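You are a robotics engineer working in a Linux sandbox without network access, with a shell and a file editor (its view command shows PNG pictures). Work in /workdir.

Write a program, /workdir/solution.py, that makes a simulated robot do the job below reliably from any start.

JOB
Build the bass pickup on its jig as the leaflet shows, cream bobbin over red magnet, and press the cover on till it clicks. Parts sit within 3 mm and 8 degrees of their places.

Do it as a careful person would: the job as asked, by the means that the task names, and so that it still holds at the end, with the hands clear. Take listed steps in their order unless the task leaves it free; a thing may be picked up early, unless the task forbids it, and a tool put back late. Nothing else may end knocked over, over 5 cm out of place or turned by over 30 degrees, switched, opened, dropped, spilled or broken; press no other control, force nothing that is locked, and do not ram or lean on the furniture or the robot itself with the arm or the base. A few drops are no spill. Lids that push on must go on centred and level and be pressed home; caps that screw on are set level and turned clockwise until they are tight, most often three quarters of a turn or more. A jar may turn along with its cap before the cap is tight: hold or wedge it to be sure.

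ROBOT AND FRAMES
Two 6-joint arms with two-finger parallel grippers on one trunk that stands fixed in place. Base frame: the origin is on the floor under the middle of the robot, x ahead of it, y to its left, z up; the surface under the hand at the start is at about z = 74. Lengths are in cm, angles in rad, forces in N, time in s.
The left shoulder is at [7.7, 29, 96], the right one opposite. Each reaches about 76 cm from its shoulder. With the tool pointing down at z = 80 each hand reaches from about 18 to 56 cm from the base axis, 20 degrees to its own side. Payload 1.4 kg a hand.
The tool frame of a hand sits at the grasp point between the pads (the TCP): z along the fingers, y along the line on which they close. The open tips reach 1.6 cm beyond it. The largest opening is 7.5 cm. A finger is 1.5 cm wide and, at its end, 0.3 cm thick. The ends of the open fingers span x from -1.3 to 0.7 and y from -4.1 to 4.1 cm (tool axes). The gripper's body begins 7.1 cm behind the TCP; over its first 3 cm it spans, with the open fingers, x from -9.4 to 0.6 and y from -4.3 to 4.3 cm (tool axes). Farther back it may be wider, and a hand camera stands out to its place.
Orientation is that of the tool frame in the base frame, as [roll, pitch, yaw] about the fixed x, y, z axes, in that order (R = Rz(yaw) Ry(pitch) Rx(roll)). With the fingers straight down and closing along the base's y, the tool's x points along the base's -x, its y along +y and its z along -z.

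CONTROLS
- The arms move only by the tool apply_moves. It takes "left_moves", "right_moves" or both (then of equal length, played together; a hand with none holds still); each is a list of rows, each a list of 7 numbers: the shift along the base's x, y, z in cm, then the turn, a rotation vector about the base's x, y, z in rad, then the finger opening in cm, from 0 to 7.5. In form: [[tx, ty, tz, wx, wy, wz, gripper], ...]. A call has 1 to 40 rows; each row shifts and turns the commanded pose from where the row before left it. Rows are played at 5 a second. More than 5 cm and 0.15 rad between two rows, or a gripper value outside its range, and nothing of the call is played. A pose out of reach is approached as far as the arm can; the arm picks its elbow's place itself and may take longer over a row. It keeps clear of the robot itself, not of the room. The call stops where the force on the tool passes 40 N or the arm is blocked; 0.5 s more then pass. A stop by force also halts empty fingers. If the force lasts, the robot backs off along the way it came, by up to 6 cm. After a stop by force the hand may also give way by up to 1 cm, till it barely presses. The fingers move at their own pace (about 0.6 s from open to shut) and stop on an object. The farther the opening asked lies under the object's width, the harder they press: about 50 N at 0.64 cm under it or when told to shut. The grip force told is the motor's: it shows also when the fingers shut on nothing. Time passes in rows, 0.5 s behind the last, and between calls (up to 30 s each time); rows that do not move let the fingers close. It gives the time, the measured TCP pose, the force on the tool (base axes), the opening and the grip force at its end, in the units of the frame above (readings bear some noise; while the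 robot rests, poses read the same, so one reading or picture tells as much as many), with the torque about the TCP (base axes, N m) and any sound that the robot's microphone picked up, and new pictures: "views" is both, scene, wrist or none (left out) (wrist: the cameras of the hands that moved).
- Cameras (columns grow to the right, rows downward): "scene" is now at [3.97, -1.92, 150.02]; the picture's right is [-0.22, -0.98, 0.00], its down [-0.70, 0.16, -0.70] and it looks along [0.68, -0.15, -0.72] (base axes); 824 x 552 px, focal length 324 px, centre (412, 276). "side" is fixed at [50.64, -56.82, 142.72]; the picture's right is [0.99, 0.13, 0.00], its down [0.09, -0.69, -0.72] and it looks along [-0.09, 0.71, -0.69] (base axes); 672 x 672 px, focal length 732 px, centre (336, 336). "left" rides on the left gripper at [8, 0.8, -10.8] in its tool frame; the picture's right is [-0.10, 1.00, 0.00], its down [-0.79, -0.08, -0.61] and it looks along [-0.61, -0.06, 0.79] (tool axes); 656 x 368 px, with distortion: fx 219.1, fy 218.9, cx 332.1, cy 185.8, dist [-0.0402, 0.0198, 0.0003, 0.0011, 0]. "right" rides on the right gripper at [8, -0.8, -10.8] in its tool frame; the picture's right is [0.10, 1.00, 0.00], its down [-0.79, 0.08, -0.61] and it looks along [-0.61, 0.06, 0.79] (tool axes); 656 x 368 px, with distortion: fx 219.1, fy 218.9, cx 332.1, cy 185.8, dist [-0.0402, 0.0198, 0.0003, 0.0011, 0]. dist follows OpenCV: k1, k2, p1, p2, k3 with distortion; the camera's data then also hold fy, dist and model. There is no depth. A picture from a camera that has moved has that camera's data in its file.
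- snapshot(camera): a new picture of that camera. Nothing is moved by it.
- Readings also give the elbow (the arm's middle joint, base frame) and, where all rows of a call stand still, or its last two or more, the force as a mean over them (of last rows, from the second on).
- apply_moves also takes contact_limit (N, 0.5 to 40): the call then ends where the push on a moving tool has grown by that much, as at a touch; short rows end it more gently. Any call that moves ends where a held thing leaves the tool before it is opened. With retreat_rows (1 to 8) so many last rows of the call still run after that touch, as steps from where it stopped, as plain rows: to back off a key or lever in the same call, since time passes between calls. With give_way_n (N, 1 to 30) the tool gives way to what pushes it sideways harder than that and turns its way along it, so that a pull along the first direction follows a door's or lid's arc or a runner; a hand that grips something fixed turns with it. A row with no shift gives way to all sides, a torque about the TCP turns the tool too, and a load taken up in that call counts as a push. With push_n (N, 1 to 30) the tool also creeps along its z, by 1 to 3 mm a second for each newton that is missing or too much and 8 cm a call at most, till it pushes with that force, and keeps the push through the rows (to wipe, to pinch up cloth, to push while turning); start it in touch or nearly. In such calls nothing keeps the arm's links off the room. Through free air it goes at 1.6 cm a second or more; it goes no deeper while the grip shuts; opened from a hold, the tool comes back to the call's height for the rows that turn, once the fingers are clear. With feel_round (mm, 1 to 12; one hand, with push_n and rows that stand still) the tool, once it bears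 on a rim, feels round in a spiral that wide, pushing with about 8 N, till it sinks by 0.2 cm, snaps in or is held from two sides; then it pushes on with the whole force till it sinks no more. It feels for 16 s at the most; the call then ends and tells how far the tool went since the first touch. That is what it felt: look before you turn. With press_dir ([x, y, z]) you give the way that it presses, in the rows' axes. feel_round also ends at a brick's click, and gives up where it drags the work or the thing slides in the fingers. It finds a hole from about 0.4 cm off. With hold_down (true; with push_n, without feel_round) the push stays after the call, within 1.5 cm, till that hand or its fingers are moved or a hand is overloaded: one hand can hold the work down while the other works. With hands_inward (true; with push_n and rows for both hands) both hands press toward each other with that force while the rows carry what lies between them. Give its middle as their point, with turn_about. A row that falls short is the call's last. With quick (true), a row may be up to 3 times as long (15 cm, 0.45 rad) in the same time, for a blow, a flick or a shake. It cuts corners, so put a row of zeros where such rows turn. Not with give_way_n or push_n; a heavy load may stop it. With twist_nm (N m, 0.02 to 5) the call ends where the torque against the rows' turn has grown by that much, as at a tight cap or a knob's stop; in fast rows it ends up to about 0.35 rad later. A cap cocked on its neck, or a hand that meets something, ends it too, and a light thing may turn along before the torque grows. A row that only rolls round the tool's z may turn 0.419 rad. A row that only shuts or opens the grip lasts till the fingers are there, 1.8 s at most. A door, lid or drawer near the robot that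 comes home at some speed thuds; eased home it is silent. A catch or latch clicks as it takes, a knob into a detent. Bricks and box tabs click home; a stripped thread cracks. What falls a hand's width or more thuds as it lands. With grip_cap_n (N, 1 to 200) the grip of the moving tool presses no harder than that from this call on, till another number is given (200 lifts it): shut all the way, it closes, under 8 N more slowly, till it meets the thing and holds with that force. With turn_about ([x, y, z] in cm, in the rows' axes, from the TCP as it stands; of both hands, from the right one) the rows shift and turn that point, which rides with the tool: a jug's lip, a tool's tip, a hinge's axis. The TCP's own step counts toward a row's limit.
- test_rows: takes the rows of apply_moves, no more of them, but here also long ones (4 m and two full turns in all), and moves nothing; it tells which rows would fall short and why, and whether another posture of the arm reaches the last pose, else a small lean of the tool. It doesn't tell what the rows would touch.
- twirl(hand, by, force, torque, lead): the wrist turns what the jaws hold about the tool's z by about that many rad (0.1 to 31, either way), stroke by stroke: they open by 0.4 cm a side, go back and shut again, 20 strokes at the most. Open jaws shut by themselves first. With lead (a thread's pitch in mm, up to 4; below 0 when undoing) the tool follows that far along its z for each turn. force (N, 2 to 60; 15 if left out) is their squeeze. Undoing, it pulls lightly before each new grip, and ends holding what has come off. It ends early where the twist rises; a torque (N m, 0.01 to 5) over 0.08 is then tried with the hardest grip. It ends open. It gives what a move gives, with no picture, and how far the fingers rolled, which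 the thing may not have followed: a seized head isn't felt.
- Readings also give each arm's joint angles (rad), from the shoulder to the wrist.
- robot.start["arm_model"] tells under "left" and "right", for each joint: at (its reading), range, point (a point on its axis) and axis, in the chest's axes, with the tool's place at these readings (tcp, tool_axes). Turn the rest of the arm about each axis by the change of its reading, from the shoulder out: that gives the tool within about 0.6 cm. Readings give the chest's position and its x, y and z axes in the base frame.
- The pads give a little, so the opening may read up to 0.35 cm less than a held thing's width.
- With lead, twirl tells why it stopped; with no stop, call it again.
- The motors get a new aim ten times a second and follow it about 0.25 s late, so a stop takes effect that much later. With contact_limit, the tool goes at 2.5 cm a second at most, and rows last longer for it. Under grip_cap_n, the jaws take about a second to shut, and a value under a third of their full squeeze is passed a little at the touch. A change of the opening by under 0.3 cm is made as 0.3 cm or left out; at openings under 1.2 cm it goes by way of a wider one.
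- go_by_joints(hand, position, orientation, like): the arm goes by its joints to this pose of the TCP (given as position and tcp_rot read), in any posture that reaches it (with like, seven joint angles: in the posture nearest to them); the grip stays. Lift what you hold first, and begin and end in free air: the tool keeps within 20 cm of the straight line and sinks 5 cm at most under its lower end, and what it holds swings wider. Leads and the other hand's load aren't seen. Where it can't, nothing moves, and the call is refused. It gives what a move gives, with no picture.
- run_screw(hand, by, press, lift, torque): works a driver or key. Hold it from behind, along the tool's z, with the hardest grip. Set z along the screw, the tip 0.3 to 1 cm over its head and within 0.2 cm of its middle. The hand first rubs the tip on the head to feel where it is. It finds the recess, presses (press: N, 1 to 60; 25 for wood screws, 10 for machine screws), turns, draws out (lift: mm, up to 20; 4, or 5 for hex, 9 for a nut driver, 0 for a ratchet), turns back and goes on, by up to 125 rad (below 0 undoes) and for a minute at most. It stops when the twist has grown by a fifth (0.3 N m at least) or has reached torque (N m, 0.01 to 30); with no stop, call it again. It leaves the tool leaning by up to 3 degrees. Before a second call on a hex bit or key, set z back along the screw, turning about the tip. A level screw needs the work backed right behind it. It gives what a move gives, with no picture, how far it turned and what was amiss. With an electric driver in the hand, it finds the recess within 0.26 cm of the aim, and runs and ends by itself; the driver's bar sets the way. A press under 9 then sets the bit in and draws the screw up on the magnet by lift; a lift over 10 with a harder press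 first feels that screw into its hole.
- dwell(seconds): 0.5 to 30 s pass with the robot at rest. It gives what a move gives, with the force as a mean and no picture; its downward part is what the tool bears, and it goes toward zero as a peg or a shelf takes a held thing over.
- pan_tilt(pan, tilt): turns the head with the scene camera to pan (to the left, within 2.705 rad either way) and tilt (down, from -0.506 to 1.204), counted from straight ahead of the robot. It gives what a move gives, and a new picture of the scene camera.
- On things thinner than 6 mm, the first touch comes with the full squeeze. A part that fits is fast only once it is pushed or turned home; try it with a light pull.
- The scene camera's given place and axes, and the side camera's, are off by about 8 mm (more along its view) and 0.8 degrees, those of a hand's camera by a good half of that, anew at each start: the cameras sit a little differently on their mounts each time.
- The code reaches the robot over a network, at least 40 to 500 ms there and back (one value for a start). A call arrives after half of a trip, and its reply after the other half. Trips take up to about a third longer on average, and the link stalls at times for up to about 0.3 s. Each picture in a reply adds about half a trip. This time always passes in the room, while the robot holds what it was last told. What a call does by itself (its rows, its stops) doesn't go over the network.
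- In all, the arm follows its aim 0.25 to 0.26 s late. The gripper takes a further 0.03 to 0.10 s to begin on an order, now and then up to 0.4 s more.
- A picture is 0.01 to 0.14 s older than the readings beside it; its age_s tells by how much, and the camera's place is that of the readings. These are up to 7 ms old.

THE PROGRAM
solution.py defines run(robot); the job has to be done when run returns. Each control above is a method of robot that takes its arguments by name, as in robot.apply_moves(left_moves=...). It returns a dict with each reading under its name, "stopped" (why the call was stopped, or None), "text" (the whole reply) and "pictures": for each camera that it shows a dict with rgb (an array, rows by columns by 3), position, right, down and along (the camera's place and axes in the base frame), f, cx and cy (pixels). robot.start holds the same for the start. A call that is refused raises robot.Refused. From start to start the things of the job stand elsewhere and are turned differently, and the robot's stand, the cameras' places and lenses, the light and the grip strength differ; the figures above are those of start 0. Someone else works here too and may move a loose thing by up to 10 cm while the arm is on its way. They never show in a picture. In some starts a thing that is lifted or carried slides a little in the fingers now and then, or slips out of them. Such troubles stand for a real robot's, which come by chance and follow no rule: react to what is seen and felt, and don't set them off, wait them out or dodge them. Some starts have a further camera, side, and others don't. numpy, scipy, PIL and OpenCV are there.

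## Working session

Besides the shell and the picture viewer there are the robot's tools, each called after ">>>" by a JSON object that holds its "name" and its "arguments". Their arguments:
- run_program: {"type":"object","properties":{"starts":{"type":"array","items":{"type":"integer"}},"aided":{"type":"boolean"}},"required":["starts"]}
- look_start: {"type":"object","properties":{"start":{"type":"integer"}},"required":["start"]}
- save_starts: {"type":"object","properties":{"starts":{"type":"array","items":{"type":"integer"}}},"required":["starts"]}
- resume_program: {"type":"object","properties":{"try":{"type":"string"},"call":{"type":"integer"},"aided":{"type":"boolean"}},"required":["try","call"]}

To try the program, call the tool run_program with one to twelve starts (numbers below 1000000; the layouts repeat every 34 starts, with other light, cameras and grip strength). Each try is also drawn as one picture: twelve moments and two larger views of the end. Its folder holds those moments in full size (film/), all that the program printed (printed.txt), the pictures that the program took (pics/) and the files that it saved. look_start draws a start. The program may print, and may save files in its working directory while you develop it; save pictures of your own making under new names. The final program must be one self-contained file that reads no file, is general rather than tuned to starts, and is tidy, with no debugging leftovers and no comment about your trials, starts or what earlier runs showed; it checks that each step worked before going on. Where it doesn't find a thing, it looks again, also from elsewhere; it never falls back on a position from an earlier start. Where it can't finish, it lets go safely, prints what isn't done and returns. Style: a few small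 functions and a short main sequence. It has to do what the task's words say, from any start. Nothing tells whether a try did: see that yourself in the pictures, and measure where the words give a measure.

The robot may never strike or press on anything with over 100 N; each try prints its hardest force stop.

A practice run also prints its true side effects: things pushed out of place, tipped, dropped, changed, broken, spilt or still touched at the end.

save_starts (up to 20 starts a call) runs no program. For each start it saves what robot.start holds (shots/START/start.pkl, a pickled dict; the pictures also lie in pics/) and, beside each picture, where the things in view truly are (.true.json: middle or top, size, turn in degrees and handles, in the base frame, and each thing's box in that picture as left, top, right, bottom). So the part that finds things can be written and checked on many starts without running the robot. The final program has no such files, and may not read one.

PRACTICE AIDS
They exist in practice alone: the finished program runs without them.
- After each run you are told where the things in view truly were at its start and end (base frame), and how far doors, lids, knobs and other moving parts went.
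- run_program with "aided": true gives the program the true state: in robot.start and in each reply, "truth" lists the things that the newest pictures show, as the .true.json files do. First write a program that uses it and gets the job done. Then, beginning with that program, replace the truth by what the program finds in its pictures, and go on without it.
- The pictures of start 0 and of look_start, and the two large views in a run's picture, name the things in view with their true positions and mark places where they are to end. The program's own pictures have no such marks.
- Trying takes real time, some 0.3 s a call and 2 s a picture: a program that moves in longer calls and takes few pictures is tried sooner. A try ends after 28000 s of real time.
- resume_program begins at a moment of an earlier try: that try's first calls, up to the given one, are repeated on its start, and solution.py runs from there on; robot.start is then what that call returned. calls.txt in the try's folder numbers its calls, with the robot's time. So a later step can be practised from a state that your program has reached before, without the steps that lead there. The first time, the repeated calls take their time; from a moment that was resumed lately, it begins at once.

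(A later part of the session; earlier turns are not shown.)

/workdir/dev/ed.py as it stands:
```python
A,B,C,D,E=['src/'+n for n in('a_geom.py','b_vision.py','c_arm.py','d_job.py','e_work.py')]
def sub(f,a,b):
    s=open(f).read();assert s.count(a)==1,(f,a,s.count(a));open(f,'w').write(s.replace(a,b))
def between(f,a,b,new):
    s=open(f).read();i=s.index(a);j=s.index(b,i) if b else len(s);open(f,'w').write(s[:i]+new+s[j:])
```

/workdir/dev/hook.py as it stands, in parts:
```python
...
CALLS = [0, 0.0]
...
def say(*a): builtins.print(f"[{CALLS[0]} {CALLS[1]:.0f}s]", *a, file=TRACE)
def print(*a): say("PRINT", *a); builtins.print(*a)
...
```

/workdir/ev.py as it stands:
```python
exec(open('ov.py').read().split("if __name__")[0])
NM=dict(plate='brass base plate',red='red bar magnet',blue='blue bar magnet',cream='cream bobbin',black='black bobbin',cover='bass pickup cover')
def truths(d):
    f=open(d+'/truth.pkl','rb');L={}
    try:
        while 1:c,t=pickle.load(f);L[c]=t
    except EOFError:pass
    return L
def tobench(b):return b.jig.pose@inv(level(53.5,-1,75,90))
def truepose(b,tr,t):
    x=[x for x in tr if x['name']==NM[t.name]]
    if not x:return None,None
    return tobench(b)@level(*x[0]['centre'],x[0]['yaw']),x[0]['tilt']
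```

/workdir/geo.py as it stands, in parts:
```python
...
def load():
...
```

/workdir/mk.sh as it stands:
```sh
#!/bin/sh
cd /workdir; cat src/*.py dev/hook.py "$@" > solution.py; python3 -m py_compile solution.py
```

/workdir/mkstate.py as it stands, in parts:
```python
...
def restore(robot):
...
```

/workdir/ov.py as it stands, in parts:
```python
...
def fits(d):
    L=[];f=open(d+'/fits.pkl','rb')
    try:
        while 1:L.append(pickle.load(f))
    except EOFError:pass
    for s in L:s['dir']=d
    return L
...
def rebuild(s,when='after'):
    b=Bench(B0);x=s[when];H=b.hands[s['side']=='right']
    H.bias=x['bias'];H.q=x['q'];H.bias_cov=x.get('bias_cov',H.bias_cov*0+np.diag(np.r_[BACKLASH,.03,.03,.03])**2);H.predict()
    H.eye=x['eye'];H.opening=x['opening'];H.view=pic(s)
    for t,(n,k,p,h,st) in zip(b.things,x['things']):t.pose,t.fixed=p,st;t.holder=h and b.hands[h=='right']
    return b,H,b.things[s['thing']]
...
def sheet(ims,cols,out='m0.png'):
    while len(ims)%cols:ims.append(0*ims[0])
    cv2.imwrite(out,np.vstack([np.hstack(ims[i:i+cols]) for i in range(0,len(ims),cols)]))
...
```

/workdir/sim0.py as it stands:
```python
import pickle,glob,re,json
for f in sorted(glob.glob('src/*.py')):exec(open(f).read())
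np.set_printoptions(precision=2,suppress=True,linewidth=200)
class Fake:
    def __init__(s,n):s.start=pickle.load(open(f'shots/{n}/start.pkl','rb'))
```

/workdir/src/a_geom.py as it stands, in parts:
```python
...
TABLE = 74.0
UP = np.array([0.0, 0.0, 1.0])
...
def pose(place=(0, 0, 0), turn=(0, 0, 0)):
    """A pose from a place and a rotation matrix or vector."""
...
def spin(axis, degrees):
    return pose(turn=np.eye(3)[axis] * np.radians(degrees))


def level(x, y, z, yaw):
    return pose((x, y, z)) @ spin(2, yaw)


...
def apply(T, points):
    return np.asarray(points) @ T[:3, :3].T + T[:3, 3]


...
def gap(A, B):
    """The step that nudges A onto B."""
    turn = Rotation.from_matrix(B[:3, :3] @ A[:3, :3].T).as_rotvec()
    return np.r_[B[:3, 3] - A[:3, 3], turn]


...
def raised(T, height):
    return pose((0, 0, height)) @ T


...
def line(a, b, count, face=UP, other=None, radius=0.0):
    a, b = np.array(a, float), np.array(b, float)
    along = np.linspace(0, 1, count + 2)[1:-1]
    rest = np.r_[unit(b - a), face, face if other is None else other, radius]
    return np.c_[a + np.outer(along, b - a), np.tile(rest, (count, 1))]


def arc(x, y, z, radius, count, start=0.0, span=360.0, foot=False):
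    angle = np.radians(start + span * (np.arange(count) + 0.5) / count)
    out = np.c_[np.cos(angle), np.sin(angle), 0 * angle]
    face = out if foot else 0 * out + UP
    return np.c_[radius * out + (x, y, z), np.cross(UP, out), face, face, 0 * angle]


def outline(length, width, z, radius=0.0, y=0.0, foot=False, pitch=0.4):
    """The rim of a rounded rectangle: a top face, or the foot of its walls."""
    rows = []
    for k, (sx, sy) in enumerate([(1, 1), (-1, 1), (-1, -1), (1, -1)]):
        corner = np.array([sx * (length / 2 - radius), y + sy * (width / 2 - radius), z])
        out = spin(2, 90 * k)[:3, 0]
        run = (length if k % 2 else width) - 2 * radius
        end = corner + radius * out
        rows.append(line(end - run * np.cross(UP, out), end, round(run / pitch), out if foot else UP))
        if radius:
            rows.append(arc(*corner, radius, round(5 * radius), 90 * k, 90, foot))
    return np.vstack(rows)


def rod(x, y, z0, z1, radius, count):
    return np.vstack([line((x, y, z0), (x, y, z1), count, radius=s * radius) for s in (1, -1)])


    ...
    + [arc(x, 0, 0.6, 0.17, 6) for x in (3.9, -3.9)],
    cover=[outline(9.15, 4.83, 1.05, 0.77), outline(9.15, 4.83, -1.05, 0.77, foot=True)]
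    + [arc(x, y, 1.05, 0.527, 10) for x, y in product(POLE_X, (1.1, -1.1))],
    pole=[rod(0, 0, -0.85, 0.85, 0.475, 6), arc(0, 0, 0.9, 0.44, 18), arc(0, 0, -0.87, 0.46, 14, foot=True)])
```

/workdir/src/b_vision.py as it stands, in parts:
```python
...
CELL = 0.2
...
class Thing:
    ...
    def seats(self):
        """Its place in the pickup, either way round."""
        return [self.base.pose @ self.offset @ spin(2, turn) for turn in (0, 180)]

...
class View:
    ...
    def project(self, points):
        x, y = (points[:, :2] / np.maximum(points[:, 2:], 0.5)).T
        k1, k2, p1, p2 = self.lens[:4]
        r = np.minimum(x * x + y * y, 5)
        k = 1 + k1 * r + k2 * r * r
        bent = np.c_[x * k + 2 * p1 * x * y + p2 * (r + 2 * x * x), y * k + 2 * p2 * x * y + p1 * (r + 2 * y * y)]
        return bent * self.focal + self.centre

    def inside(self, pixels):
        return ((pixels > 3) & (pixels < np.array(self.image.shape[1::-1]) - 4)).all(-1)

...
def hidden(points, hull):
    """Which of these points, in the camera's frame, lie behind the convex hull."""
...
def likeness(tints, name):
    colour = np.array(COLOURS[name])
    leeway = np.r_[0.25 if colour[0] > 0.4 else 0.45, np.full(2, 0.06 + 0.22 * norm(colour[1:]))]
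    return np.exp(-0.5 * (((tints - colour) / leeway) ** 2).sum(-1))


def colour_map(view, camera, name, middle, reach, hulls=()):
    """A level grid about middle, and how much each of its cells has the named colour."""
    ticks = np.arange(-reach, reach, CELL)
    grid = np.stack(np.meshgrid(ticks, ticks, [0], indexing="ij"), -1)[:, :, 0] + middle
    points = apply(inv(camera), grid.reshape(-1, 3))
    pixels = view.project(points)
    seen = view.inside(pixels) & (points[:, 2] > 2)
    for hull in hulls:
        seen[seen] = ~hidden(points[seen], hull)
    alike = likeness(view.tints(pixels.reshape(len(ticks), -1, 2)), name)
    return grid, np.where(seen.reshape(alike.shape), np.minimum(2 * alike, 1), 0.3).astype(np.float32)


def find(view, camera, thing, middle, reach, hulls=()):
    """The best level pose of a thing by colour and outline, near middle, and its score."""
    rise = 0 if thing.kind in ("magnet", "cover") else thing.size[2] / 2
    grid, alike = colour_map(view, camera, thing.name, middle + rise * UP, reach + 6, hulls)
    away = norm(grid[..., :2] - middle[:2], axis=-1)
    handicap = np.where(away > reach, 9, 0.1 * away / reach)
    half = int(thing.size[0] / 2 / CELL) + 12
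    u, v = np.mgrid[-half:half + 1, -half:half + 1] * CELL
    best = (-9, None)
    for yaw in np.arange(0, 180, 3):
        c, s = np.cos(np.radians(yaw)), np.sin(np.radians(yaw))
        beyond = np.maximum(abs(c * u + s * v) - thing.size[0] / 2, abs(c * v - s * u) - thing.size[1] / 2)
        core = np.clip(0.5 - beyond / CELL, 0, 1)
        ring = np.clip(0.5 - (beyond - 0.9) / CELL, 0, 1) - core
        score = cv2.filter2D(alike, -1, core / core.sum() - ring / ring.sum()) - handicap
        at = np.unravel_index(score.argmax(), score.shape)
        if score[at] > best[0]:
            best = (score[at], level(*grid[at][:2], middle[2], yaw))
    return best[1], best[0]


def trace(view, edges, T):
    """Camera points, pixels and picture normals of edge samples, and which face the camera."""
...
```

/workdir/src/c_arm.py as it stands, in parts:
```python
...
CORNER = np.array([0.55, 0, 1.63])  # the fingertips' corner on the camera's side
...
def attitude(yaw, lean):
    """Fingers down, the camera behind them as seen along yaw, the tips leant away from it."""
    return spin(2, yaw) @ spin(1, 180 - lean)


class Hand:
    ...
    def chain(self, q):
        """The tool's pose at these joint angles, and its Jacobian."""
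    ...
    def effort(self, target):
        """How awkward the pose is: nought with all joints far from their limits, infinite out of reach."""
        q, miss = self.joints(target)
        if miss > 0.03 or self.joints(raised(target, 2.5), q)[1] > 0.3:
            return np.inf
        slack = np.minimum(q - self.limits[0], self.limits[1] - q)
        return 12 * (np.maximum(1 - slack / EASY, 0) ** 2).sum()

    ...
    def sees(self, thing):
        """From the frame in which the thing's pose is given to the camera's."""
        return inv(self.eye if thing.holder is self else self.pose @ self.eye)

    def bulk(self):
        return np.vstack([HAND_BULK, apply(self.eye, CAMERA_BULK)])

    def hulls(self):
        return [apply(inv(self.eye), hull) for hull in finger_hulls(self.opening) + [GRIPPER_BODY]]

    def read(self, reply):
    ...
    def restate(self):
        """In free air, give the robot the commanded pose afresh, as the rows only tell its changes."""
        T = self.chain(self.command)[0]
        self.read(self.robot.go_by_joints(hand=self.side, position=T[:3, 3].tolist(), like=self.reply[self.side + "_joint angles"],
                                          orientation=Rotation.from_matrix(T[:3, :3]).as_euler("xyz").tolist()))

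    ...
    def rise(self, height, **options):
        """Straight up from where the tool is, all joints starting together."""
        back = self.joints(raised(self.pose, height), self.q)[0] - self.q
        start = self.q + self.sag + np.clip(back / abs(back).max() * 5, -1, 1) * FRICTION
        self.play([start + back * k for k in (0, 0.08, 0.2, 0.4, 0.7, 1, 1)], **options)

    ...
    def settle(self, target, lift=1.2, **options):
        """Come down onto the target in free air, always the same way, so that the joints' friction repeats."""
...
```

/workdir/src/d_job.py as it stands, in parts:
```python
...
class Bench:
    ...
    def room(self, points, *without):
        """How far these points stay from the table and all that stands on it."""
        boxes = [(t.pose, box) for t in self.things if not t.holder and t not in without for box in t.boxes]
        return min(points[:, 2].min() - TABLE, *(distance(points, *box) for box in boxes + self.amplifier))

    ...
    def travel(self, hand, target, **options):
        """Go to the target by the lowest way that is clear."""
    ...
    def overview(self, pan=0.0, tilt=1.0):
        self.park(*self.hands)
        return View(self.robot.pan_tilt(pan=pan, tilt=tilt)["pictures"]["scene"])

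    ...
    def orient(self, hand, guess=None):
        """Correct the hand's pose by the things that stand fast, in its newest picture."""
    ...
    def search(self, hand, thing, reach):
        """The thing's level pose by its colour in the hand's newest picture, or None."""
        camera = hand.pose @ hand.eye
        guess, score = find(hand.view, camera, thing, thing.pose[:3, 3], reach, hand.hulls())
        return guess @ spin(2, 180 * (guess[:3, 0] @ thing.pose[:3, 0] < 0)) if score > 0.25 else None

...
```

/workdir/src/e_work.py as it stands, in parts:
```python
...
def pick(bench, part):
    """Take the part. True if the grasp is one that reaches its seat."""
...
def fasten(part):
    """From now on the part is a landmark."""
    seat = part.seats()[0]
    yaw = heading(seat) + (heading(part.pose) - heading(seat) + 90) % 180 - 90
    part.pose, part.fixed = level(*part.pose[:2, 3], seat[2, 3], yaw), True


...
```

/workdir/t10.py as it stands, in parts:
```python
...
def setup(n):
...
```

View /workdir/m0.png

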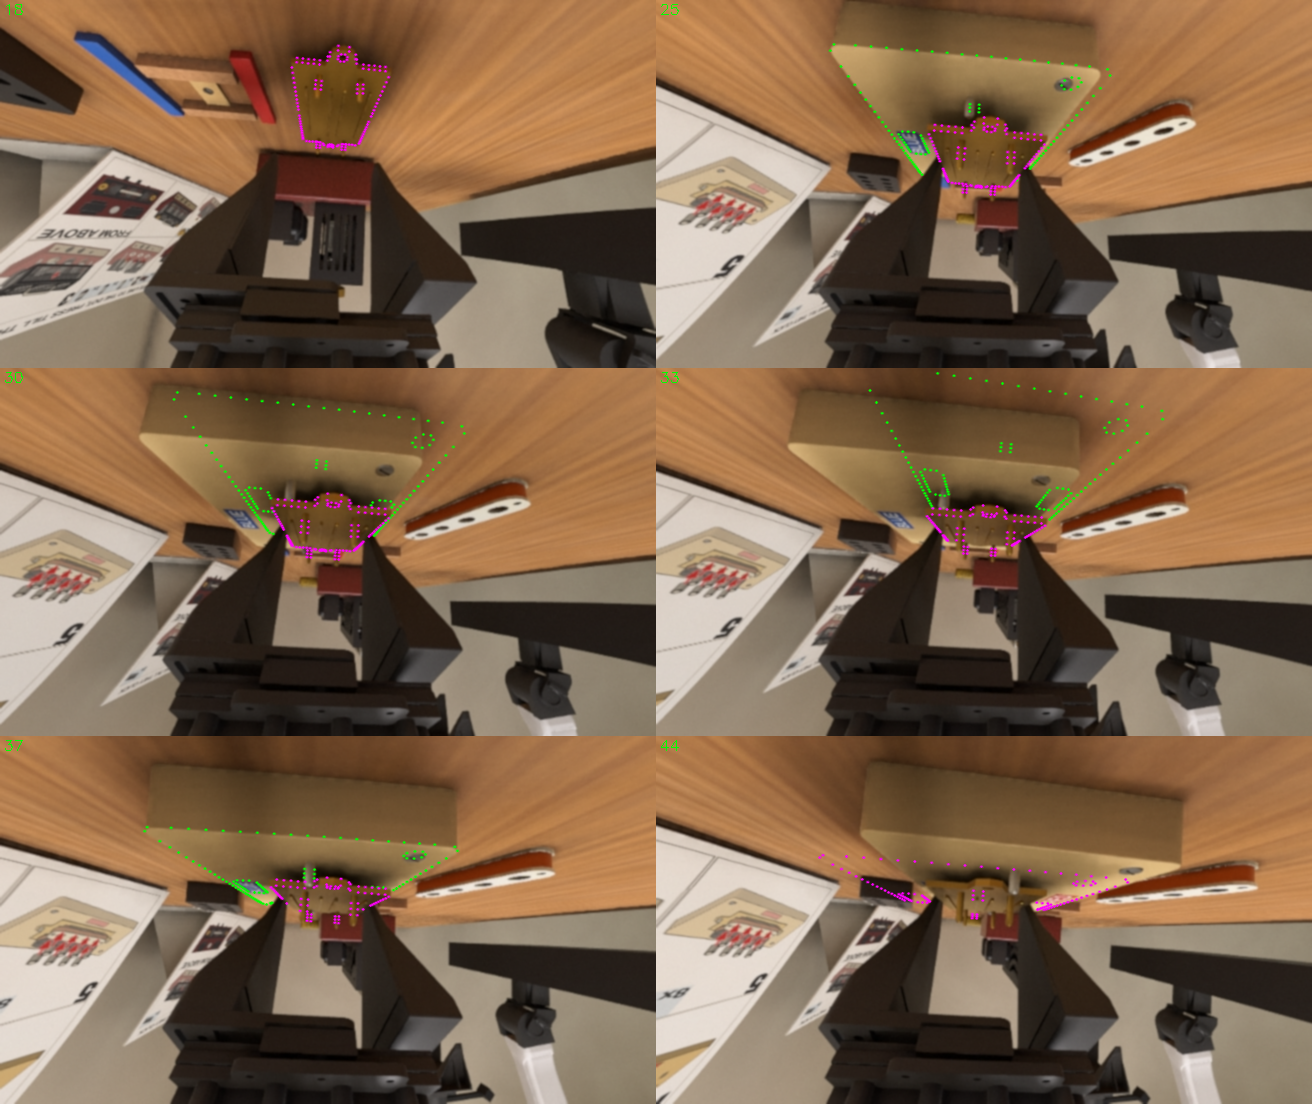

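```bash
cd /workdir && cat > t32.py <<'E'
exec(open('ev.py').read())
run,st=sys.argv[1].split(':');d=f'runs/{run}_start{st}';lo,hi=int(sys.argv[2]),int(sys.argv[3])
np.set_printoptions(precision=2,suppress=True,linewidth=200)
f=open(d+'/settle.pkl','rb');S=[]
try:
    while 1:S.append(pickle.load(f))
except EOFError:pass
F=fits(d)
for s in S:
    if lo<=s['call']<=hi:
        x=[a for a in F if a['call']==s['call']]
        print(s['call'],s['g'][:3],'q',np.degrees(s['q']).round(1),'c-q',((s['cmd']-s['q'])*1e3).round(),'sag',(s['sag']*1e3).round(),s['way'],'bias',(x[-1]['after']['bias'][:6]*1e3).round() if x else '')
E
python3 t32.py 019:4 19 44; sed -n 24,34p runs/019_start4/calls.txt | cut -c1-200
```

```text
19 [-0.16 -0.19 -0.5 ] q [ 42.5  68.4  49.5  38.4  62.4 -39.1] c-q [ -4.  17.   1.  -8. -11. -11.] sag [  0.  -1. -12.   7.  -2.  -2.] [ 1 -1 -1  1  1  1] bias 
20 [-0.07  0.02  0.01] q [ 42.5  67.9  49.7  38.   62.2 -39.4] c-q [ -5.  25. -14.   6.  -9.  -8.] sag [ -1.   6. -27.  19.  -1.  -0.] [ 1 -1 -1  1  1  1] bias 
22 [-0.1   0.02 -0.06] q [ 42.4  69.6  49.5  36.9  62.6 -39. ] c-q [ -8.  24. -11.   1. -14. -10.] sag [ -3.   6. -27.  18.  -5.  -2.] [ 1 -1 -1  1  1  1] bias 
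26 [-0.4  -0.4  -0.82] q [ 23.2  72.8  36.9  58.4  56.2 -59.6] c-q [ -6.  23. -35.   5. -23. -13.] sag [ -2.   5. -46.  20. -13.  -4.] [ 1 -1 -1  1  1  1] bias 
27 [-0.14 -0.11 -0.31] q [ 23.2  73.2  36.6  57.6  55.5 -60.1] c-q [ -5.  17. -29.  -1. -20.  -8.] sag [ -1.  -0. -45.  16. -12.  -1.] [ 1 -1 -1  1  1  1] bias [ -4.   4. -11. -80. -10. -23.]
28 [0.13 0.08 0.09] q [ 23.2  76.2  30.4  60.   54.7 -59.9] c-q [ -7.  24. -38.  12. -23. -12.] sag [ -2.   4. -50.  26. -15.  -3.] [ 1 -1 -1  1  1  1] bias [ -6.   4. -10. -78. -13. -25.]
29 [-0.44 -0.19 -1.17] q [ 23.1  83.5  18.2  66.2  54.5 -60. ] c-q [ -5.   3. -70.   9. -18.  -6.] sag [ -1. -11. -50.  25. -11.   1.] [ 1 -1  1  1  1  1] bias [ -8.  -5. -23. -82. -10. -29.]
30 [-0.51 -0.13  0.45] q [ 23.2  83.1  17.7  66.1  54.2 -58.7] c-q [ -4.  52. -60.  58. -11.  -8.] sag [ -0.  13. -45.  39.  -5.   0.] [ 1 -1  1 -1  1  1] bias [ -8.  -5. -23. -82. -10. -29.]
31 [-1.11 -0.19 -0.48] q [ 22.1  84.9  17.   66.8  49.5 -59.4] c-q [ -2.  33. -43.  27.  12.  -2.] sag [  2.  14. -31.  17.  15.   5.] [ 1 -1  1 -1  1  1] bias [ -8.  -2. -24. -79.  -9. -26.]
33 [0.46 0.22 1.36] q [ 22.4  79.2  24.6  59.4  51.7 -58.9] c-q [  -6.  132. -162.  131.   -7.  -10.] sag [ -1.  35. -50.  41.   4.  -1.] [ 1 -1  1 -1  1  1] bias [ -8.  -2. -24. -79.  -9. -26.]
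34 [-0.11  0.11  0.  ] q [ 21.2  84.1  18.9  62.5  46.4 -59.7] c-q [ -9. -14.  32. -17.  -8.  -4.] sag [ -4.  11. -26.  17.   1.   3.] [ 1  1 -1  1  1  1] bias [ -8.  -2. -24. -79.  -9. -26.]
35 [ 0.18 -0.15  0.43] q [ 20.8  82.3  22.   60.6  46.1 -59.4] c-q [ -5. -13.  19. -19.  -8.  -7.] sag [-1.  6. -3.  1.  0.  2.] [ 1  1 -1  1  1  1] bias [ -8.  -2. -24. -79.  -9. -26.]
36 [ 0.02 -0.23  0.58] q [ 20.7  78.9  28.5  57.3  46.  -59.5] c-q [ -3.  31. -51.  12. -13.  -8.] sag [  1.  30. -27.  22.  -4.   0.] [ 1  1 -1  1  1  1] bias [ -8.  -2. -24. -79.  -9. -26.]
37 [-0.32 -0.2  -0.02] q [ 20.7  79.8  28.1  57.7  45.4 -59.4] c-q [ -2.  41. -69.  25. -10. -14.] sag [  2.  35. -50.  38.  -2.  -5.] [ 1  1 -1  1  1  1] bias [ -7.   4. -16. -75. -12. -24.]
39 [-0.22  0.08  0.21] q [ 20.6  79.7  27.3  57.8  44.3 -60.3] c-q [ -3.  45. -10.  -4.  -1.  -9.] sag [  2.  29. -31.  17.   5.  -2.] [ 1 -1 -1  1  1  1] bias [ -5.  12. -14. -68.  -9. -22.]
40 [-0.93 -0.42 -1.24] q [ 20.3  77.8  32.8  54.6  44.5 -59.9] c-q [ -3.  45. -50.  -8.  -7. -10.] sag [  2.  27. -50.  10.   1.  -2.] [ 1 -1 -1  1  1  1] bias [ -5.  12. -14. -68.  -9. -22.]
41 [ 0.06  0.07 -0.9 ] q [ 20.5  79.8  28.4  54.8  44.8 -60. ] c-q [ -5.  13.   1. -12. -16.  -8.] sag [ -0.   3. -26.   5.  -6.  -1.] [ 1 -1 -1  1  1  1] bias [ -5.  12. -14. -68.  -9. -22.]
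42 [-0.12 -0.12 -0.8 ] q [ 20.3  79.2  29.3  55.1  44.3 -60.2] c-q [ -4.  -3.  12. -23. -16.  -4.] sag [  0. -16.  -9.  -5.  -8.   3.] [ 1 -1 -1  1  1  1] bias [ -5.  12. -14. -68.  -9. -22.]
43 [-0.16 -0.08  0.  ] q [ 20.5  76.9  32.1  53.9  44.9 -59.8] c-q [ -6.  25. -35.  -2. -25.  -8.] sag [ -2.   2. -33.  10. -15.   0.] [ 1 -1 -1  1  1  1] bias [ -5.  12. -14. -68.  -9. -22.]
24 74.2 s apply_moves
25 77.4 s apply_moves
26 80.5 s apply_moves
27 83.6 s apply_moves
28 86.8 s apply_moves
29 90.0 s apply_moves
30 93.1 s apply_moves
31 96.3 s apply_moves
32 98.4 s apply_moves
33 101.7 s apply_moves
34 104.8 s apply_moves
```

```bash
cd /workdir && for s in 9 12 16; do grep "install black" runs/019_start$s/trace.txt; done
python3 mkstate.py 019:12 $(grep "install black" runs/019_start12/trace.txt | sed 's/^\[\([0-9]*\).*/\1/')
cat > dev/x4.py <<'E'
def _run(robot):
    bench = restore(robot)
    fasten(bench.parts[4])
    hand = bench.hands[1]
    hand.restate()
    rng = np.random.default_rng(int(robot.start["time"] * 10))
    log = []
    def shots(tag):
        for k, (dx, dy, h) in enumerate([(-4, -6, 17), (-2, -4, 11)]):
            bench.travel(hand, pose(bench.jig.pose[:3, 3] + (dx - 3, dy, h)) @ attitude(25, 15), grip=7.5, look=True)
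            bench.orient(hand); log.append((tag, CALLS[0]))
        say("SHOT", tag, CALLS[0], [(t["centre"], t["tilt"], t["yaw"]) for t in hand.reply["truth"] if "pole" in t["name"]])
    shots(-1)
    for i, part in enumerate(bench.poles):
        try:
            pick(bench, part)
            target = raised(part.seats()[0], 3.1) @ inv(part.pose)
            pl = hand.play
            def play(path, **k):
                n = int(len(path) * rng.uniform(0.1, 0.9)) + 1
                rows, before = [], hand.chain(hand.command)[0]
                for j, q in enumerate(path[:n + 3]):
                    after = hand.chain(q)[0]; rows.append([*map(float, gap(before, after)), 0.0 if j < n else 1.6]); before = after
                hand.read(robot.apply_moves(right_moves=rows)); hand.command = hand.q if hand.reply["stopped"] else q; hand.grip = 1.6
            hand.play = play
            try: bench.travel(hand, target)
            finally: del hand.play
            say("DROP", i, (inv(bench.jig.pose @ inv(level(53.5, -1, 75, 90))) @ hand.pose @ part.pose)[:3, 3])
            part.holder = None; part.pose = level(0, 0, 70, 0)
            hand.rise(3)
            shots(i)
        except Mishap as e:
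            say("MISHAP", e); part.holder = None; part.pose = level(0, 0, 70, 0)
    bench.overview()
E
./mk.sh dev/state.py dev/x4.py
```

```text
[225 598s] install black True
[162 439s] install black True
[167 460s] install black True
```

>>> {"name": "resume_program", "arguments": {"try": "019_start12", "call": 162, "aided": true}}

```text
start 12: the program ran to its end; ended at 687 s after 95 calls; force stops 0; side effects: none; picture: runs/020_start12/film.png
truly, at the start (base frame, cm): brass base plate middle [44.0, 14.2, 76.0], turned -90.0 degrees; red bar magnet middle [51.5, 14.2, 75.2], turned -86.0 degrees; cream bobbin middle [43.6, 0.1, 74.6], turned -69.0 degrees; blue bar magnet middle [55.7, 14.3, 75.2], turned -93.0 degrees; black bobbin middle [40.3, -15.2, 74.6], turned -116.0 degrees; pole piece middle [48.6, -14.1, 75.5], turned -90.0 degrees; pole piece middle [48.6, -17.9, 75.5], turned -90.0 degrees; pole piece middle [52.2, -14.1, 75.5], turned -90.0 degrees; pole piece middle [52.2, -17.9, 75.5], turned -90.0 degrees; pole piece middle [55.8, -14.1, 75.5], turned -90.0 degrees; pole piece middle [55.8, -17.9, 75.5], turned -90.0 degrees; pole piece middle [59.4, -14.1, 75.5], turned -90.0 degrees; pole piece middle [59.4, -17.9, 75.5], turned -90.0 degrees; bass pickup cover middle [61.2, 15.0, 75.0], turned -86.0 degrees; thumb nut middle [42.1, 48.1, 89.7], turned -90.0 degrees; valve cage middle [42.1, 38.0, 86.0], turned -90.0 degrees
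truly, at the end (base frame, cm): brass base plate middle [53.5, -1.0, 76.8], turned -90.0 degrees; red bar magnet middle [52.4, -1.0, 76.5], turned -90.0 degrees; cream bobbin middle [52.3, -1.0, 77.4], turned -90.0 degrees; blue bar magnet middle [54.6, -0.9, 76.5], turned -89.0 degrees; black bobbin middle [54.6, -1.0, 77.4], turned -90.0 degrees; pole piece middle [55.2, -0.4, 78.9], turned -91.0 degrees; pole piece middle [63.4, -1.1, 74.5], turned -89.0 degrees; pole piece middle [54.1, -7.8, 76.5], turned 4.0 degrees; pole piece middle [56.2, -11.7, 74.5], turned -62.0 degrees; pole piece middle [51.8, -0.5, 78.5], turned -45.0 degrees; pole piece middle [53.7, 0.2, 78.5], turned -159.0 degrees; pole piece middle [58.8, -7.2, 74.5], turned -177.0 degrees; pole piece middle [52.9, -3.0, 78.9], turned -90.0 degrees; bass pickup cover middle [61.2, 15.0, 75.0], turned -86.0 degrees; thumb nut middle [42.1, 27.9, 89.7], turned -90.0 degrees; valve cage middle [42.1, 38.0, 86.0], turned -90.0 degrees
truly, parts that move: amplifier tone knob turns from -135 (shut) to 135 (open) degrees: -135 at the start, -135 to -135 on the way, -135 at the end
```

```bash
cd /workdir && grep -E "DROP|SHOT|MISHAP|heard" runs/020_start12/trace.txt | cut -c1-330; python3 - <<'E'
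import re,subprocess
c=[int(re.search(r'SHOT -?\d+ (\d+)',l).group(1)) for l in open('/workdir/runs/020_start12/trace.txt') if 'SHOT' in l]
print(c)
subprocess.run(['python3','ov.py','1.5','-','1','020:12',str(-(c[-1]-1)),str(-c[-1])],cwd='/workdir')
E
```

```text
[4 446s] SHOT -1 4 [([48.6, -14.1, 75.5], 0, -90.0), ([48.6, -17.9, 75.5], 0, -90.0), ([52.2, -14.1, 75.5], 0, -90.0), ([52.2, -17.9, 75.5], 0, -90.0), ([55.8, -14.1, 75.5], 0, -90.0), ([55.8, -17.9, 75.5], 0, -90.0), ([59.4, -14.1, 75.5], 0, -90.0), ([59.4, -17.9, 75.5], 0, -90.0)]
[11 465s]   ! apply_moves None heard: thud
[11 465s] DROP 0 [55.33  2.   82.4 ]
[14 473s] SHOT 0 14 [([48.6, -14.1, 75.5], 0, -90.0), ([63.4, -1.1, 74.5], 90, -89.0), ([52.2, -14.1, 75.5], 0, -90.0), ([52.2, -17.9, 75.5], 0, -90.0), ([55.8, -14.1, 75.5], 0, -90.0), ([55.8, -17.9, 75.5], 0, -90.0), ([59.4, -14.1, 75.5], 0, -90.0), ([59.4, -17.9, 75.5], 0, -90.0)]
[21 492s] DROP 1 [55.18 -0.11 82.32]
[24 500s] SHOT 1 24 [([55.2, -0.4, 78.9], 0, -91.0), ([63.4, -1.1, 74.5], 90, -89.0), ([52.2, -14.1, 75.5], 0, -90.0), ([52.2, -17.9, 75.5], 0, -90.0), ([55.8, -14.1, 75.5], 0, -90.0), ([55.8, -17.9, 75.5], 0, -90.0), ([59.4, -14.1, 75.5], 0, -90.0), ([59.4, -17.9, 75.5], 0, -90.0)]
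[31 518s] DROP 2 [55.17 -1.6  82.45]
[34 526s] SHOT 2 34 [([55.2, -0.4, 78.9], 0, -91.0), ([63.4, -1.1, 74.5], 90, -89.0), ([52.2, -14.1, 75.5], 0, -90.0), ([56.2, -11.7, 74.5], 90, -62.0), ([55.8, -14.1, 75.5], 0, -90.0), ([55.8, -17.9, 75.5], 0, -90.0), ([59.4, -14.1, 75.5], 0, -90.0), ([59.4, -17.9, 75.5], 0, -90.0)]
[43 549s] DROP 3 [54.89 -4.   81.95]
[46 557s] SHOT 3 46 [([55.2, -0.4, 78.9], 0, -91.0), ([63.4, -1.1, 74.5], 90, -89.0), ([54.1, -7.8, 76.5], 91, 4.0), ([56.2, -11.7, 74.5], 90, -62.0), ([55.8, -14.1, 75.5], 0, -90.0), ([55.8, -17.9, 75.5], 0, -90.0), ([59.4, -14.1, 75.5], 0, -90.0), ([59.4, -17.9, 75.5], 0, -90.0)]
[53 576s] DROP 4 [52.61  2.26 82.11]
[56 584s] SHOT 4 56 [([55.2, -0.4, 78.9], 0, -91.0), ([63.4, -1.1, 74.5], 90, -89.0), ([54.1, -7.8, 76.5], 91, 4.0), ([56.2, -11.7, 74.5], 90, -62.0), ([55.8, -14.1, 75.5], 0, -90.0), ([53.7, 0.2, 78.5], 91, -161.0), ([59.4, -14.1, 75.5], 0, -90.0), ([59.4, -17.9, 75.5], 0, -90.0)]
[66 612s] DROP 5 [52.61  0.15 82.11]
[69 620s] SHOT 5 69 [([55.2, -0.4, 78.9], 0, -91.0), ([63.4, -1.1, 74.5], 90, -89.0), ([54.1, -7.8, 76.5], 91, 4.0), ([56.2, -11.7, 74.5], 90, -62.0), ([51.8, -0.5, 78.5], 90, -45.0), ([53.7, 0.2, 78.5], 90, -159.0), ([59.4, -14.1, 75.5], 0, -90.0), ([59.4, -17.9, 75.5], 0, -90.0)]
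[76 638s] DROP 6 [52.63 -1.96 81.45]
[79 646s] SHOT 6 79 [([55.2, -0.4, 78.9], 0, -91.0), ([63.4, -1.1, 74.5], 90, -89.0), ([54.1, -7.8, 76.5], 91, 4.0), ([56.2, -11.7, 74.5], 90, -62.0), ([51.8, -0.5, 78.5], 90, -45.0), ([53.7, 0.2, 78.5], 90, -159.0), ([59.4, -14.1, 75.5], 0, -90.0), ([52.9, -3.0, 78.9], 0, -90.0)]
[89 673s] DROP 7 [53.82 -5.91 82.01]
[92 680s] SHOT 7 92 [([55.2, -0.4, 78.9], 0, -91.0), ([63.4, -1.1, 74.5], 90, -89.0), ([54.1, -7.8, 76.5], 91, 4.0), ([56.2, -11.7, 74.5], 90, -62.0), ([51.8, -0.5, 78.5], 90, -45.0), ([53.7, 0.2, 78.5], 90, -159.0), ([58.8, -7.2, 74.5], 90, -177.0), ([52.9, -3.0, 78.9], 0, -90.0)]
[4, 14, 24, 34, 46, 56, 69, 79, 92]
```

View /workdir/m0.png

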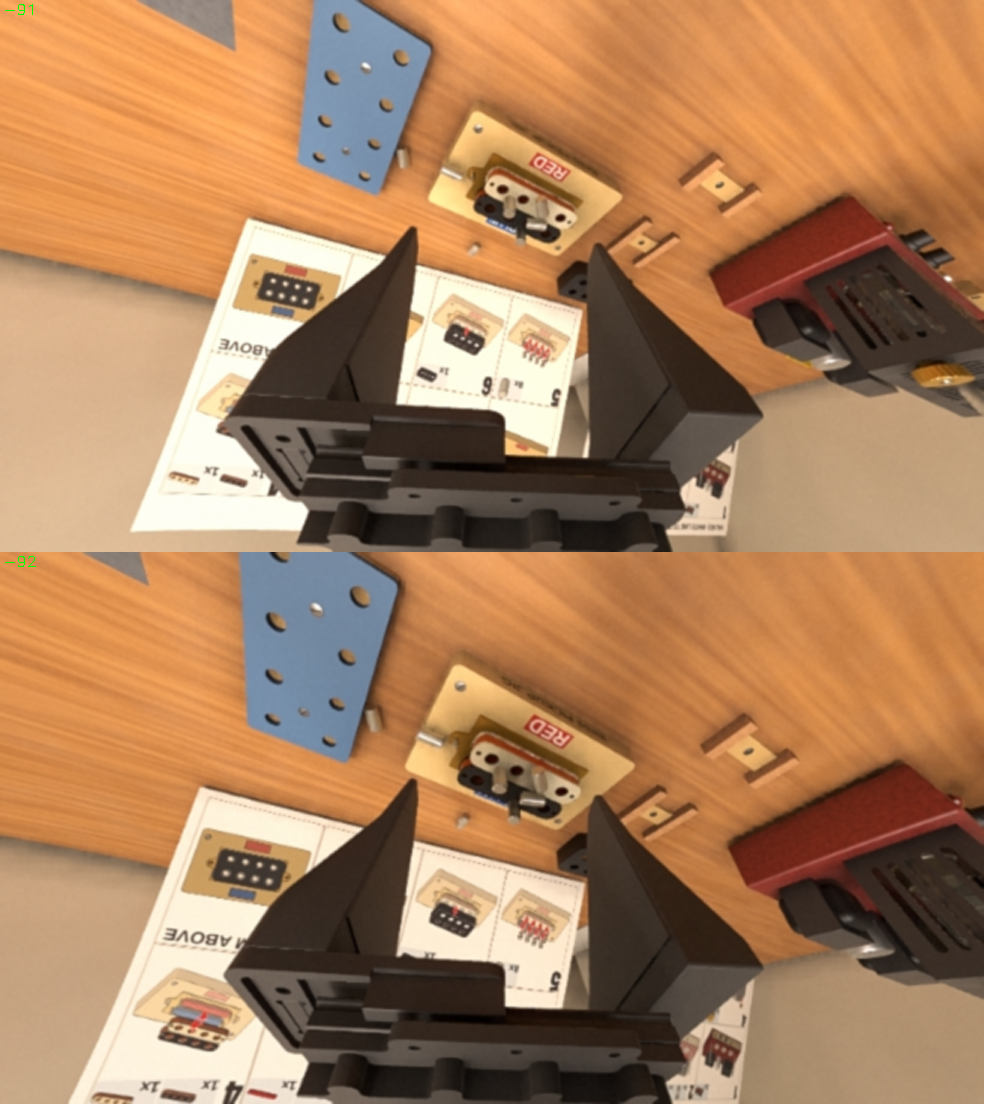

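```bash
cd /workdir && cat > t33.py <<'E'
exec(open('t10.py').read().split("if __name__")[0])
b=setup(12)
for p in b.parts[:5]:p.pose=p.seats()[0];p.fixed=True
for H in b.hands:H.bias[3]=-.06
H=b.hands[1];print(np.degrees(H.limits))
def row(H,x,y,z,lean):
    s=''
    for yaw in range(-135,166,15):
        T=pose((x,y,z))@attitude(yaw,lean)@pose(-CORNER)
        r=b.room(apply(T,H.bulk()));e=H.effort(T)
        s+='    .' if e==np.inf else f'{e:4.1f}'+(' ' if r>.8 else '~' if r>.4 else '#')
    print(H.side[0],f'{x:4.0f}{y:4.0f}{lean:4d}',s)
print(' '*14,''.join(f'{y:5d}' for y in range(-135,166,15)))
for x,y in((38,0),(34,-8),(30,-12)):
    for lean in(-25,-30,-35,-40):row(H,x,y,75.3,lean)
    for lean in(45,50):row(H,x,y,74.2,lean)
for x,y,z in((63.4,-1,74.2),(66,-5,74.2),(60,-7,74.2),(55,0,78.2),(56,-10.5,74.2)):
    for H in b.hands:
        for lean in(10,25,35,45):row(H,x,y,z,lean)
t0=time.time();[H.effort(pose((50,0,80))@attitude(0,30)) for _ in range(20)];print((time.time()-t0)/20)
E
python3 t33.py; cat sim0.py
```

```text
[[-142.27  -82.27   18.04  -83.99    7.73 -115.14]
 [ 167.27  112.27  158.96   83.99  172.27  115.14]]
                -135 -120 -105  -90  -75  -60  -45  -30  -15    0   15   30   45   60   75   90  105  120  135  150  165
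r   38   0 -25     .    .    .    . 0.0  0.0  0.0  0.8     .    .    .    .    .    .    .    .    . 0.0  0.0  0.0  0.0 
r   38   0 -30     .    .    .    . 0.0  0.0  0.0  6.9#    .    .    .    .    .    .    .    .    . 1.4  0.0  0.0  0.0 
r   38   0 -35     .    .    .    . 0.0  0.0  0.0~    .    .    .    .    .    .    .    .    .    . 8.7  0.0  0.0  0.0 
r   38   0 -40     .    .    .    . 0.0  0.0~ 0.0#    .    .    .    .    .    .    .    .    .    .    . 0.0  0.0  0.0 
r   38   0  45     .    .    .    .    .    . 0.0  0.0  0.0  0.0  0.5  1.1  1.3  1.0  0.4  0.0  0.0  0.0~ 0.0#    .    .
r   38   0  50     .    .    .    .    .    . 0.0# 0.0# 0.0# 0.2# 1.1# 2.0# 2.3# 1.8# 0.9# 0.0# 0.0# 0.0# 6.0#    .    .
r   34  -8 -25     .    .    . 2.7  0.2  0.0  0.0  0.0  0.0  2.1  9.4     .    .10.1  2.6  0.0  0.0  0.0  0.0  0.1  1.5 
r   34  -8 -30     .    .    . 1.9  0.2  0.0  0.0  0.0  1.1     .    .    .    .    .    . 1.7  0.0  0.0  0.0  0.1  1.7 
r   34  -8 -35     .    .    . 2.1  0.1  0.0  0.0  0.0  8.6     .    .    .    .    .    .10.4  0.0  0.0  0.0  0.1  1.9 
r   34  -8 -40     .    .    . 2.3  0.1  0.0  0.0~ 1.2~    .    .    .    .    .    .    .    . 2.1  0.0  0.0  0.0  2.0 
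r   34  -8  45     .    .    .    .    .    . 0.0  0.2  1.8  4.2  6.4  7.7  7.7  6.5  4.4  2.0  0.3  0.0     .    .    .
r   34  -8  50     .    .    .    .    .    . 0.0# 0.2# 2.2# 5.3# 8.0# 9.6# 9.7# 8.2# 5.5# 2.5# 0.3# 0.0#    .    .    .
r   30 -12 -25     .    .    . 5.0  2.0  0.3  0.0  0.0  0.0  0.0  0.0  0.0  0.0  0.0  0.0  0.0  0.0  0.0  0.4  2.2  5.3 
r   30 -12 -30     .    .    . 5.2  1.8  0.2  0.0  0.0  0.0  0.0  1.7  3.8  3.6  1.5  0.0  0.0  0.0  0.0  0.2  2.0  5.6 
r   30 -12 -35     .    .    . 5.3  1.6  0.0  0.0  0.0  0.0  3.3 10.5     .    . 9.8  2.8  0.0  0.0  0.0  0.1  1.8  5.7 
r   30 -12 -40     .    .    . 5.2  1.3  0.0  0.0  0.0  2.0     .    .    .    .    .    . 1.4  0.0  0.0  0.0  1.5  5.6 
r   30 -12  45     .    .    .    .    .    . 0.4  2.5  5.9  9.8     .    .    .    . 9.5  5.6  2.2  0.3     .    .    .
r   30 -12  50     .    .    .    .    .    . 0.2# 2.4# 6.5#11.3#    .    .    .    .10.9# 6.1# 2.1# 0.8#    .    .    .
l   63  -1  10     .    .    .    .    .    .    .    .    .    .    .    .    .    .    .    .    .    .    .    .    .
l   63  -1  25     .    .    .    .    .    .    .    .    .    .    .    .    .    .    .    .    .    .    .    .    .
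l   63  -1  35     .    .    .    .    .    .    .    .    .    .    .    .    .    .    .    .    .    .    .    .    .
l   63  -1  45     .    .    .    .    . 4.7# 0.9  0.4# 0.7# 3.2#    .    .    .    .    .    .    .    .    .    .    .
r   63  -1  10     .    .    .    .    .    .    .    .    .    .    .    .    .    .    .    .    .    .    .    .    .
r   63  -1  25     .    .    .    .    .    .    .    .    .    .    .    .    .    .    .    .    .    .    .    .    .
r   63  -1  35     .    .    .    .    .    .    .    .    .    .    .    .    .    .    .    .    .    .    .    .    .
r   63  -1  45     .    .    .    .    .    .    .    .10.4# 1.0# 0.1# 0.0# 0.3# 2.5#    .    .    .    .    .    .    .
l   66  -5  10     .    .    .    .    .    .    .    .    .    .    .    .    .    .    .    .    .    .    .    .    .
l   66  -5  25     .    .    .    .    .    .    .    .    .    .    .    .    .    .    .    .    .    .    .    .    .
l   66  -5  35     .    .    .    .    .    .    .    .    .    .    .    .    .    .    .    .    .    .    .    .    .
l   66  -5  45     .    .    .    .    .    .    .    .    .    .    .    .    .    .    .    .    .    .    .    .    .
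r   66  -5  10     .    .    .    .    .    .    .    .    .    .    .    .    .    .    .    .    .    .    .    .    .
r   66  -5  25     .    .    .    .    .    .    .    .    .    .    .    .    .    .    .    .    .    .    .    .    .
r   66  -5  35     .    .    .    .    .    .    .    .    .    .    .    .    .    .    .    .    .    .    .    .    .
r   66  -5  45     .    .    .    .    .    .    .    . 9.7# 1.3# 0.3# 0.3# 1.3# 9.3#    .    .    .    .    .    .    .
l   60  -7  10     .    .    .    .    .    .    .    .    .    .    .    .    .    .    .    .    .    .    .    .    .
l   60  -7  25     .    .    .    .    .    .    .    .    .    .    .    .    .    .    .    .    .    .    .    .    .
l   60  -7  35     .    .    .    .    .    .    .    .    .    .    .    .    .    .    .    .    .    .    .    .    .
l   60  -7  45     .    .    .    .    . 2.8# 0.8# 0.6# 1.6  9.2     .    .    .    .    .    .    .    .    .    .    .
r   60  -7  10     .    .    .    .    .    .    .    .    .    .    .    .    .    .    .    .    .    .    .    .    .
r   60  -7  25     .    .    .    .    .    .    .    .    . 5.5  3.6  3.6  5.2     .    .    .    .    .    .    .    .
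r   60  -7  35     .    .    .    .    .    .    . 3.9  0.3  0.0  0.0  0.0  0.0  0.2  3.3     .    .    .    .    .    .
r   60  -7  45     .    .    .    .    .    .    . 0.3~ 0.0  0.0  0.0~ 0.0# 0.0# 0.0# 0.1     .    .    .    .    .    .
l   55   0  10     .    .    .    .    .    .    .    .    .    .    .    .    .    .    .    .    .    .    .    .    .
l   55   0  25     .    .    .    .    . 3.4  1.9  1.6  2.1  4.0     .    .    .    .    .    .    .    .    .    .    .
l   55   0  35     .    .    . 4.4  0.2  0.0  0.0  0.0  0.0  0.0  0.5  7.4     .    .    .    .    .    .    .    .    .
l   55   0  45     .    .    . 0.5  0.0  0.0  0.0  0.0  0.0  0.0  0.0  1.4     .    .    .    .    .    .    .    .    .
r   55   0  10     .    .    .    .    .    .    .    .    .    .    .    .    .    .    .    .    .    .    .    .    .
r   55   0  25     .    .    .    .    .    .    .    .    . 4.0  2.1  1.6  1.9  3.4     .    .    .    .    .    .    .
r   55   0  35     .    .    .    .    .    .    . 7.3  0.5  0.0  0.0  0.0  0.0  0.0  0.2  4.4     .    .    .    .    .
r   55   0  45     .    .    .    .    .    .    . 1.4  0.0  0.0  0.0  0.0  0.0  0.0  0.0  0.5     .    .    .    .    .
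l   56 -10  10     .    .    .    .    .    .    .    .    .    .    .    .    .    .    .    .    .    .    .    .    .
l   56 -10  25     .    .    .    .    .    .    .    .    .    .    .    .    .    .    .    .    .    .    .    .    .
l   56 -10  35     .    .    .    .    .    .    .    .    .    .    .    .    .    .    .    .    .    .    .    .    .
l   56 -10  45     .    .    .    . 3.8# 0.5# 0.1~ 0.1  0.7  6.1     .    .    .    .    .    .    .    .    .    .    .
r   56 -10  10     .    .    .    .    .    .    .    .    .    .    .    .    .    .    .    .    .    .    .    .    .
r   56 -10  25     .    .    .    .    . 6.9  1.2  0.1  0.0  0.0  0.0  0.0  0.0  0.0  0.2  1.6 12.0     .    .    .    .
r   56 -10  35     .    .    .    .    . 6.0  0.1  0.0  0.0  0.0  0.0  0.0  0.0  0.0  0.0  0.3 15.9     .    .    .    .
r   56 -10  45     .    .    .    .    . 9.5# 0.0  0.0  0.0  0.0  0.0  0.0  0.0  0.0  0.0  0.0     .    .    .    .    .
0.002417266368865967
import pickle,glob,re,json
for f in sorted(glob.glob('src/*.py')):exec(open(f).read())
np.set_printoptions(precision=2,suppress=True,linewidth=200)
class Fake:
    def __init__(s,n):s.start=pickle.load(open(f'shots/{n}/start.pkl','rb'))
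```

```bash
cd /workdir && cp -r src /tmp/src_019 && cat > /tmp/ed1.py <<'E'
exec(open('dev/ed.py').read())
# symmetric pole
between(A,"def arc(","def outline(",'''def arc(x, y, z, radius, count, start=0.0, span=360.0, face=UP):
    angle = np.radians(start + span * (np.arange(count) + 0.5) / count)
    out = np.c_[np.cos(angle), np.sin(angle), 0 * angle]
    return np.c_[radius * out + (x, y, z), np.cross(UP, out), 0 * out + face, out, 0 * angle]


''')
between(A,"def outline(","def rod(",'''def outline(length, width, z, radius=0.0, y=0.0, face=UP, pitch=0.4):
    """The rim of a face that is a rounded rectangle."""
    rows = []
    for k, (sx, sy) in enumerate([(1, 1), (-1, 1), (-1, -1), (1, -1)]):
        corner = np.array([sx * (length / 2 - radius), y + sy * (width / 2 - radius), z])
        out = spin(2, 90 * k)[:3, 0]
        run = (length if k % 2 else width) - 2 * radius
        end = corner + radius * out
        rows.append(line(end - run * np.cross(UP, out), end, round(run / pitch), face, out))
        if radius:
            rows.append(arc(*corner, radius, round(5 * radius), 90 * k, 90, face))
    return np.vstack(rows)


''')
sub(A,"outline(9.15, 4.83, -1.05, 0.77, foot=True)","outline(9.15, 4.83, -1.05, 0.77, face=-UP)")
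sub(A,"arc(0, 0, 0.9, 0.44, 18), arc(0, 0, -0.87, 0.46, 14, foot=True)","arc(0, 0, 0.895, 0.445, 18), arc(0, 0, -0.88, 0.455, 16, face=-UP)")
between(B,"def colour_map(","def find(",'''def level_grid(middle, reach):
    ticks = np.arange(-reach, reach, CELL)
    return np.stack(np.meshgrid(ticks, ticks, [0], indexing="ij"), -1)[:, :, 0] + middle


def grid_tints(view, frame, grid, hulls):
    """The colours at the points of a grid, and which of them the view shows."""
    points = apply(frame, grid.reshape(-1, 3))
    pixels = view.project(points)
    seen = view.inside(pixels) & (points[:, 2] > 2)
    for hull in hulls:
        seen[seen] = ~hidden(points[seen], hull)
    return view.tints(pixels.reshape(len(grid), -1, 2)), seen.reshape(len(grid), -1)


def colour_map(view, camera, name, middle, reach, hulls=()):
    """A level grid about middle, and how much each of its cells has the named colour."""
    grid = level_grid(middle, reach)
    tints, seen = grid_tints(view, inv(camera), grid, hulls)
    return grid, np.where(seen, np.minimum(2 * likeness(tints, name), 1), 0.3).astype(np.float32)


''')
E
python3 /tmp/ed1.py && cat > t34.py <<'E'
exec(open('ev.py').read())
import re
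d='runs/020_start12';L=fits(d)
SH=[]
for l in open(d+'/trace.txt'):
    m=re.search(r'SHOT (-?\d+) (\d+) (.*)',l)
    if m:SH.append((int(m[2]),eval(m[3])))
def load(c):
    b,H,_=rebuild([x for x in L if x['call']==c][-1]);return b,H
def drape(b):
    grid=level_grid(b.jig.pose[:3,3]*(1,1,0)+(0,-6,TABLE),19)
    for t in b.things:
        if t.fixed and t.kind!='pole':
            over=(abs(apply(inv(t.pose),grid)[...,:2])<t.size[:2]/2).all(-1)
            grid[over,2]=np.maximum(grid[over,2],t.pose[2,3]+t.size[2]/2)
    return grid+.5*UP
ims=[]
for k in range(1,9):
    row=[];tot=[]
    for j in(1,0):
        b0,H0=load(SH[k-1][0]-j);b1,H1=load(SH[k][0]-j);grid=drape(b1)
        hull=[apply(H0.sees(t)@t.pose,1.3*t.hull) for t in b0.poles]
        t0,s0=grid_tints(H0.view,H0.sees(b0.jig),grid,b0.hulls(H0,None)+hull);t1,s1=grid_tints(H1.view,H1.sees(b1.jig),grid,b1.hulls(H1,None))
        t0=np.float32(t0);t1=np.float32(t1)
        env=cv2.morphologyEx(t0,cv2.MORPH_GRADIENT,np.ones((3,3)))
        D=norm(np.maximum(abs(t1-t0)-.2*env,0),axis=-1)*(s0&s1)
        tot.append(np.minimum(D,.3));row.append(np.dstack([np.clip(D*600,0,255)]*2+[np.where(s0&s1,np.clip(D*600,0,255),60)]))
    S=cv2.GaussianBlur(np.float32(np.mean(tot,0)),(0,0),2.2);at=np.unravel_index(S.argmax(),S.shape)
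    new=[x for x in SH[k][1] if min(norm(np.subtract(x[0],y[0])) for y in SH[k-1][1])>.3]
    print(k,apply(inv(tobench(b1)),grid[at]),round(S.max(),3),new)
    ims+=[np.uint8(r) for r in row]
sheet(ims,6)
E
python3 t34.py
```

```text
1 [63.1 -1.2 74.5] 0.254 [([63.4, -1.1, 74.5], 90, -89.0)]
2 [57.7  1.2 76.5] 0.207 [([55.2, -0.4, 78.9], 0, -91.0)]
3 [ 56.1 -11.6  74.5] 0.257 [([56.2, -11.7, 74.5], 90, -62.0)]
4 [53.9 -7.6 76.5] 0.271 [([54.1, -7.8, 76.5], 91, 4.0)]
5 [54.1   0.2  78.55] 0.236 [([53.7, 0.2, 78.5], 91, -161.0)]
6 [52.1  -0.8  78.55] 0.148 [([51.8, -0.5, 78.5], 90, -45.0)]
7 [54.1  -2.4  78.55] 0.2 [([52.9, -3.0, 78.9], 0, -90.0)]
8 [ 58.7  -14.    75.65] 0.118 [([58.8, -7.2, 74.5], 90, -177.0)]
```

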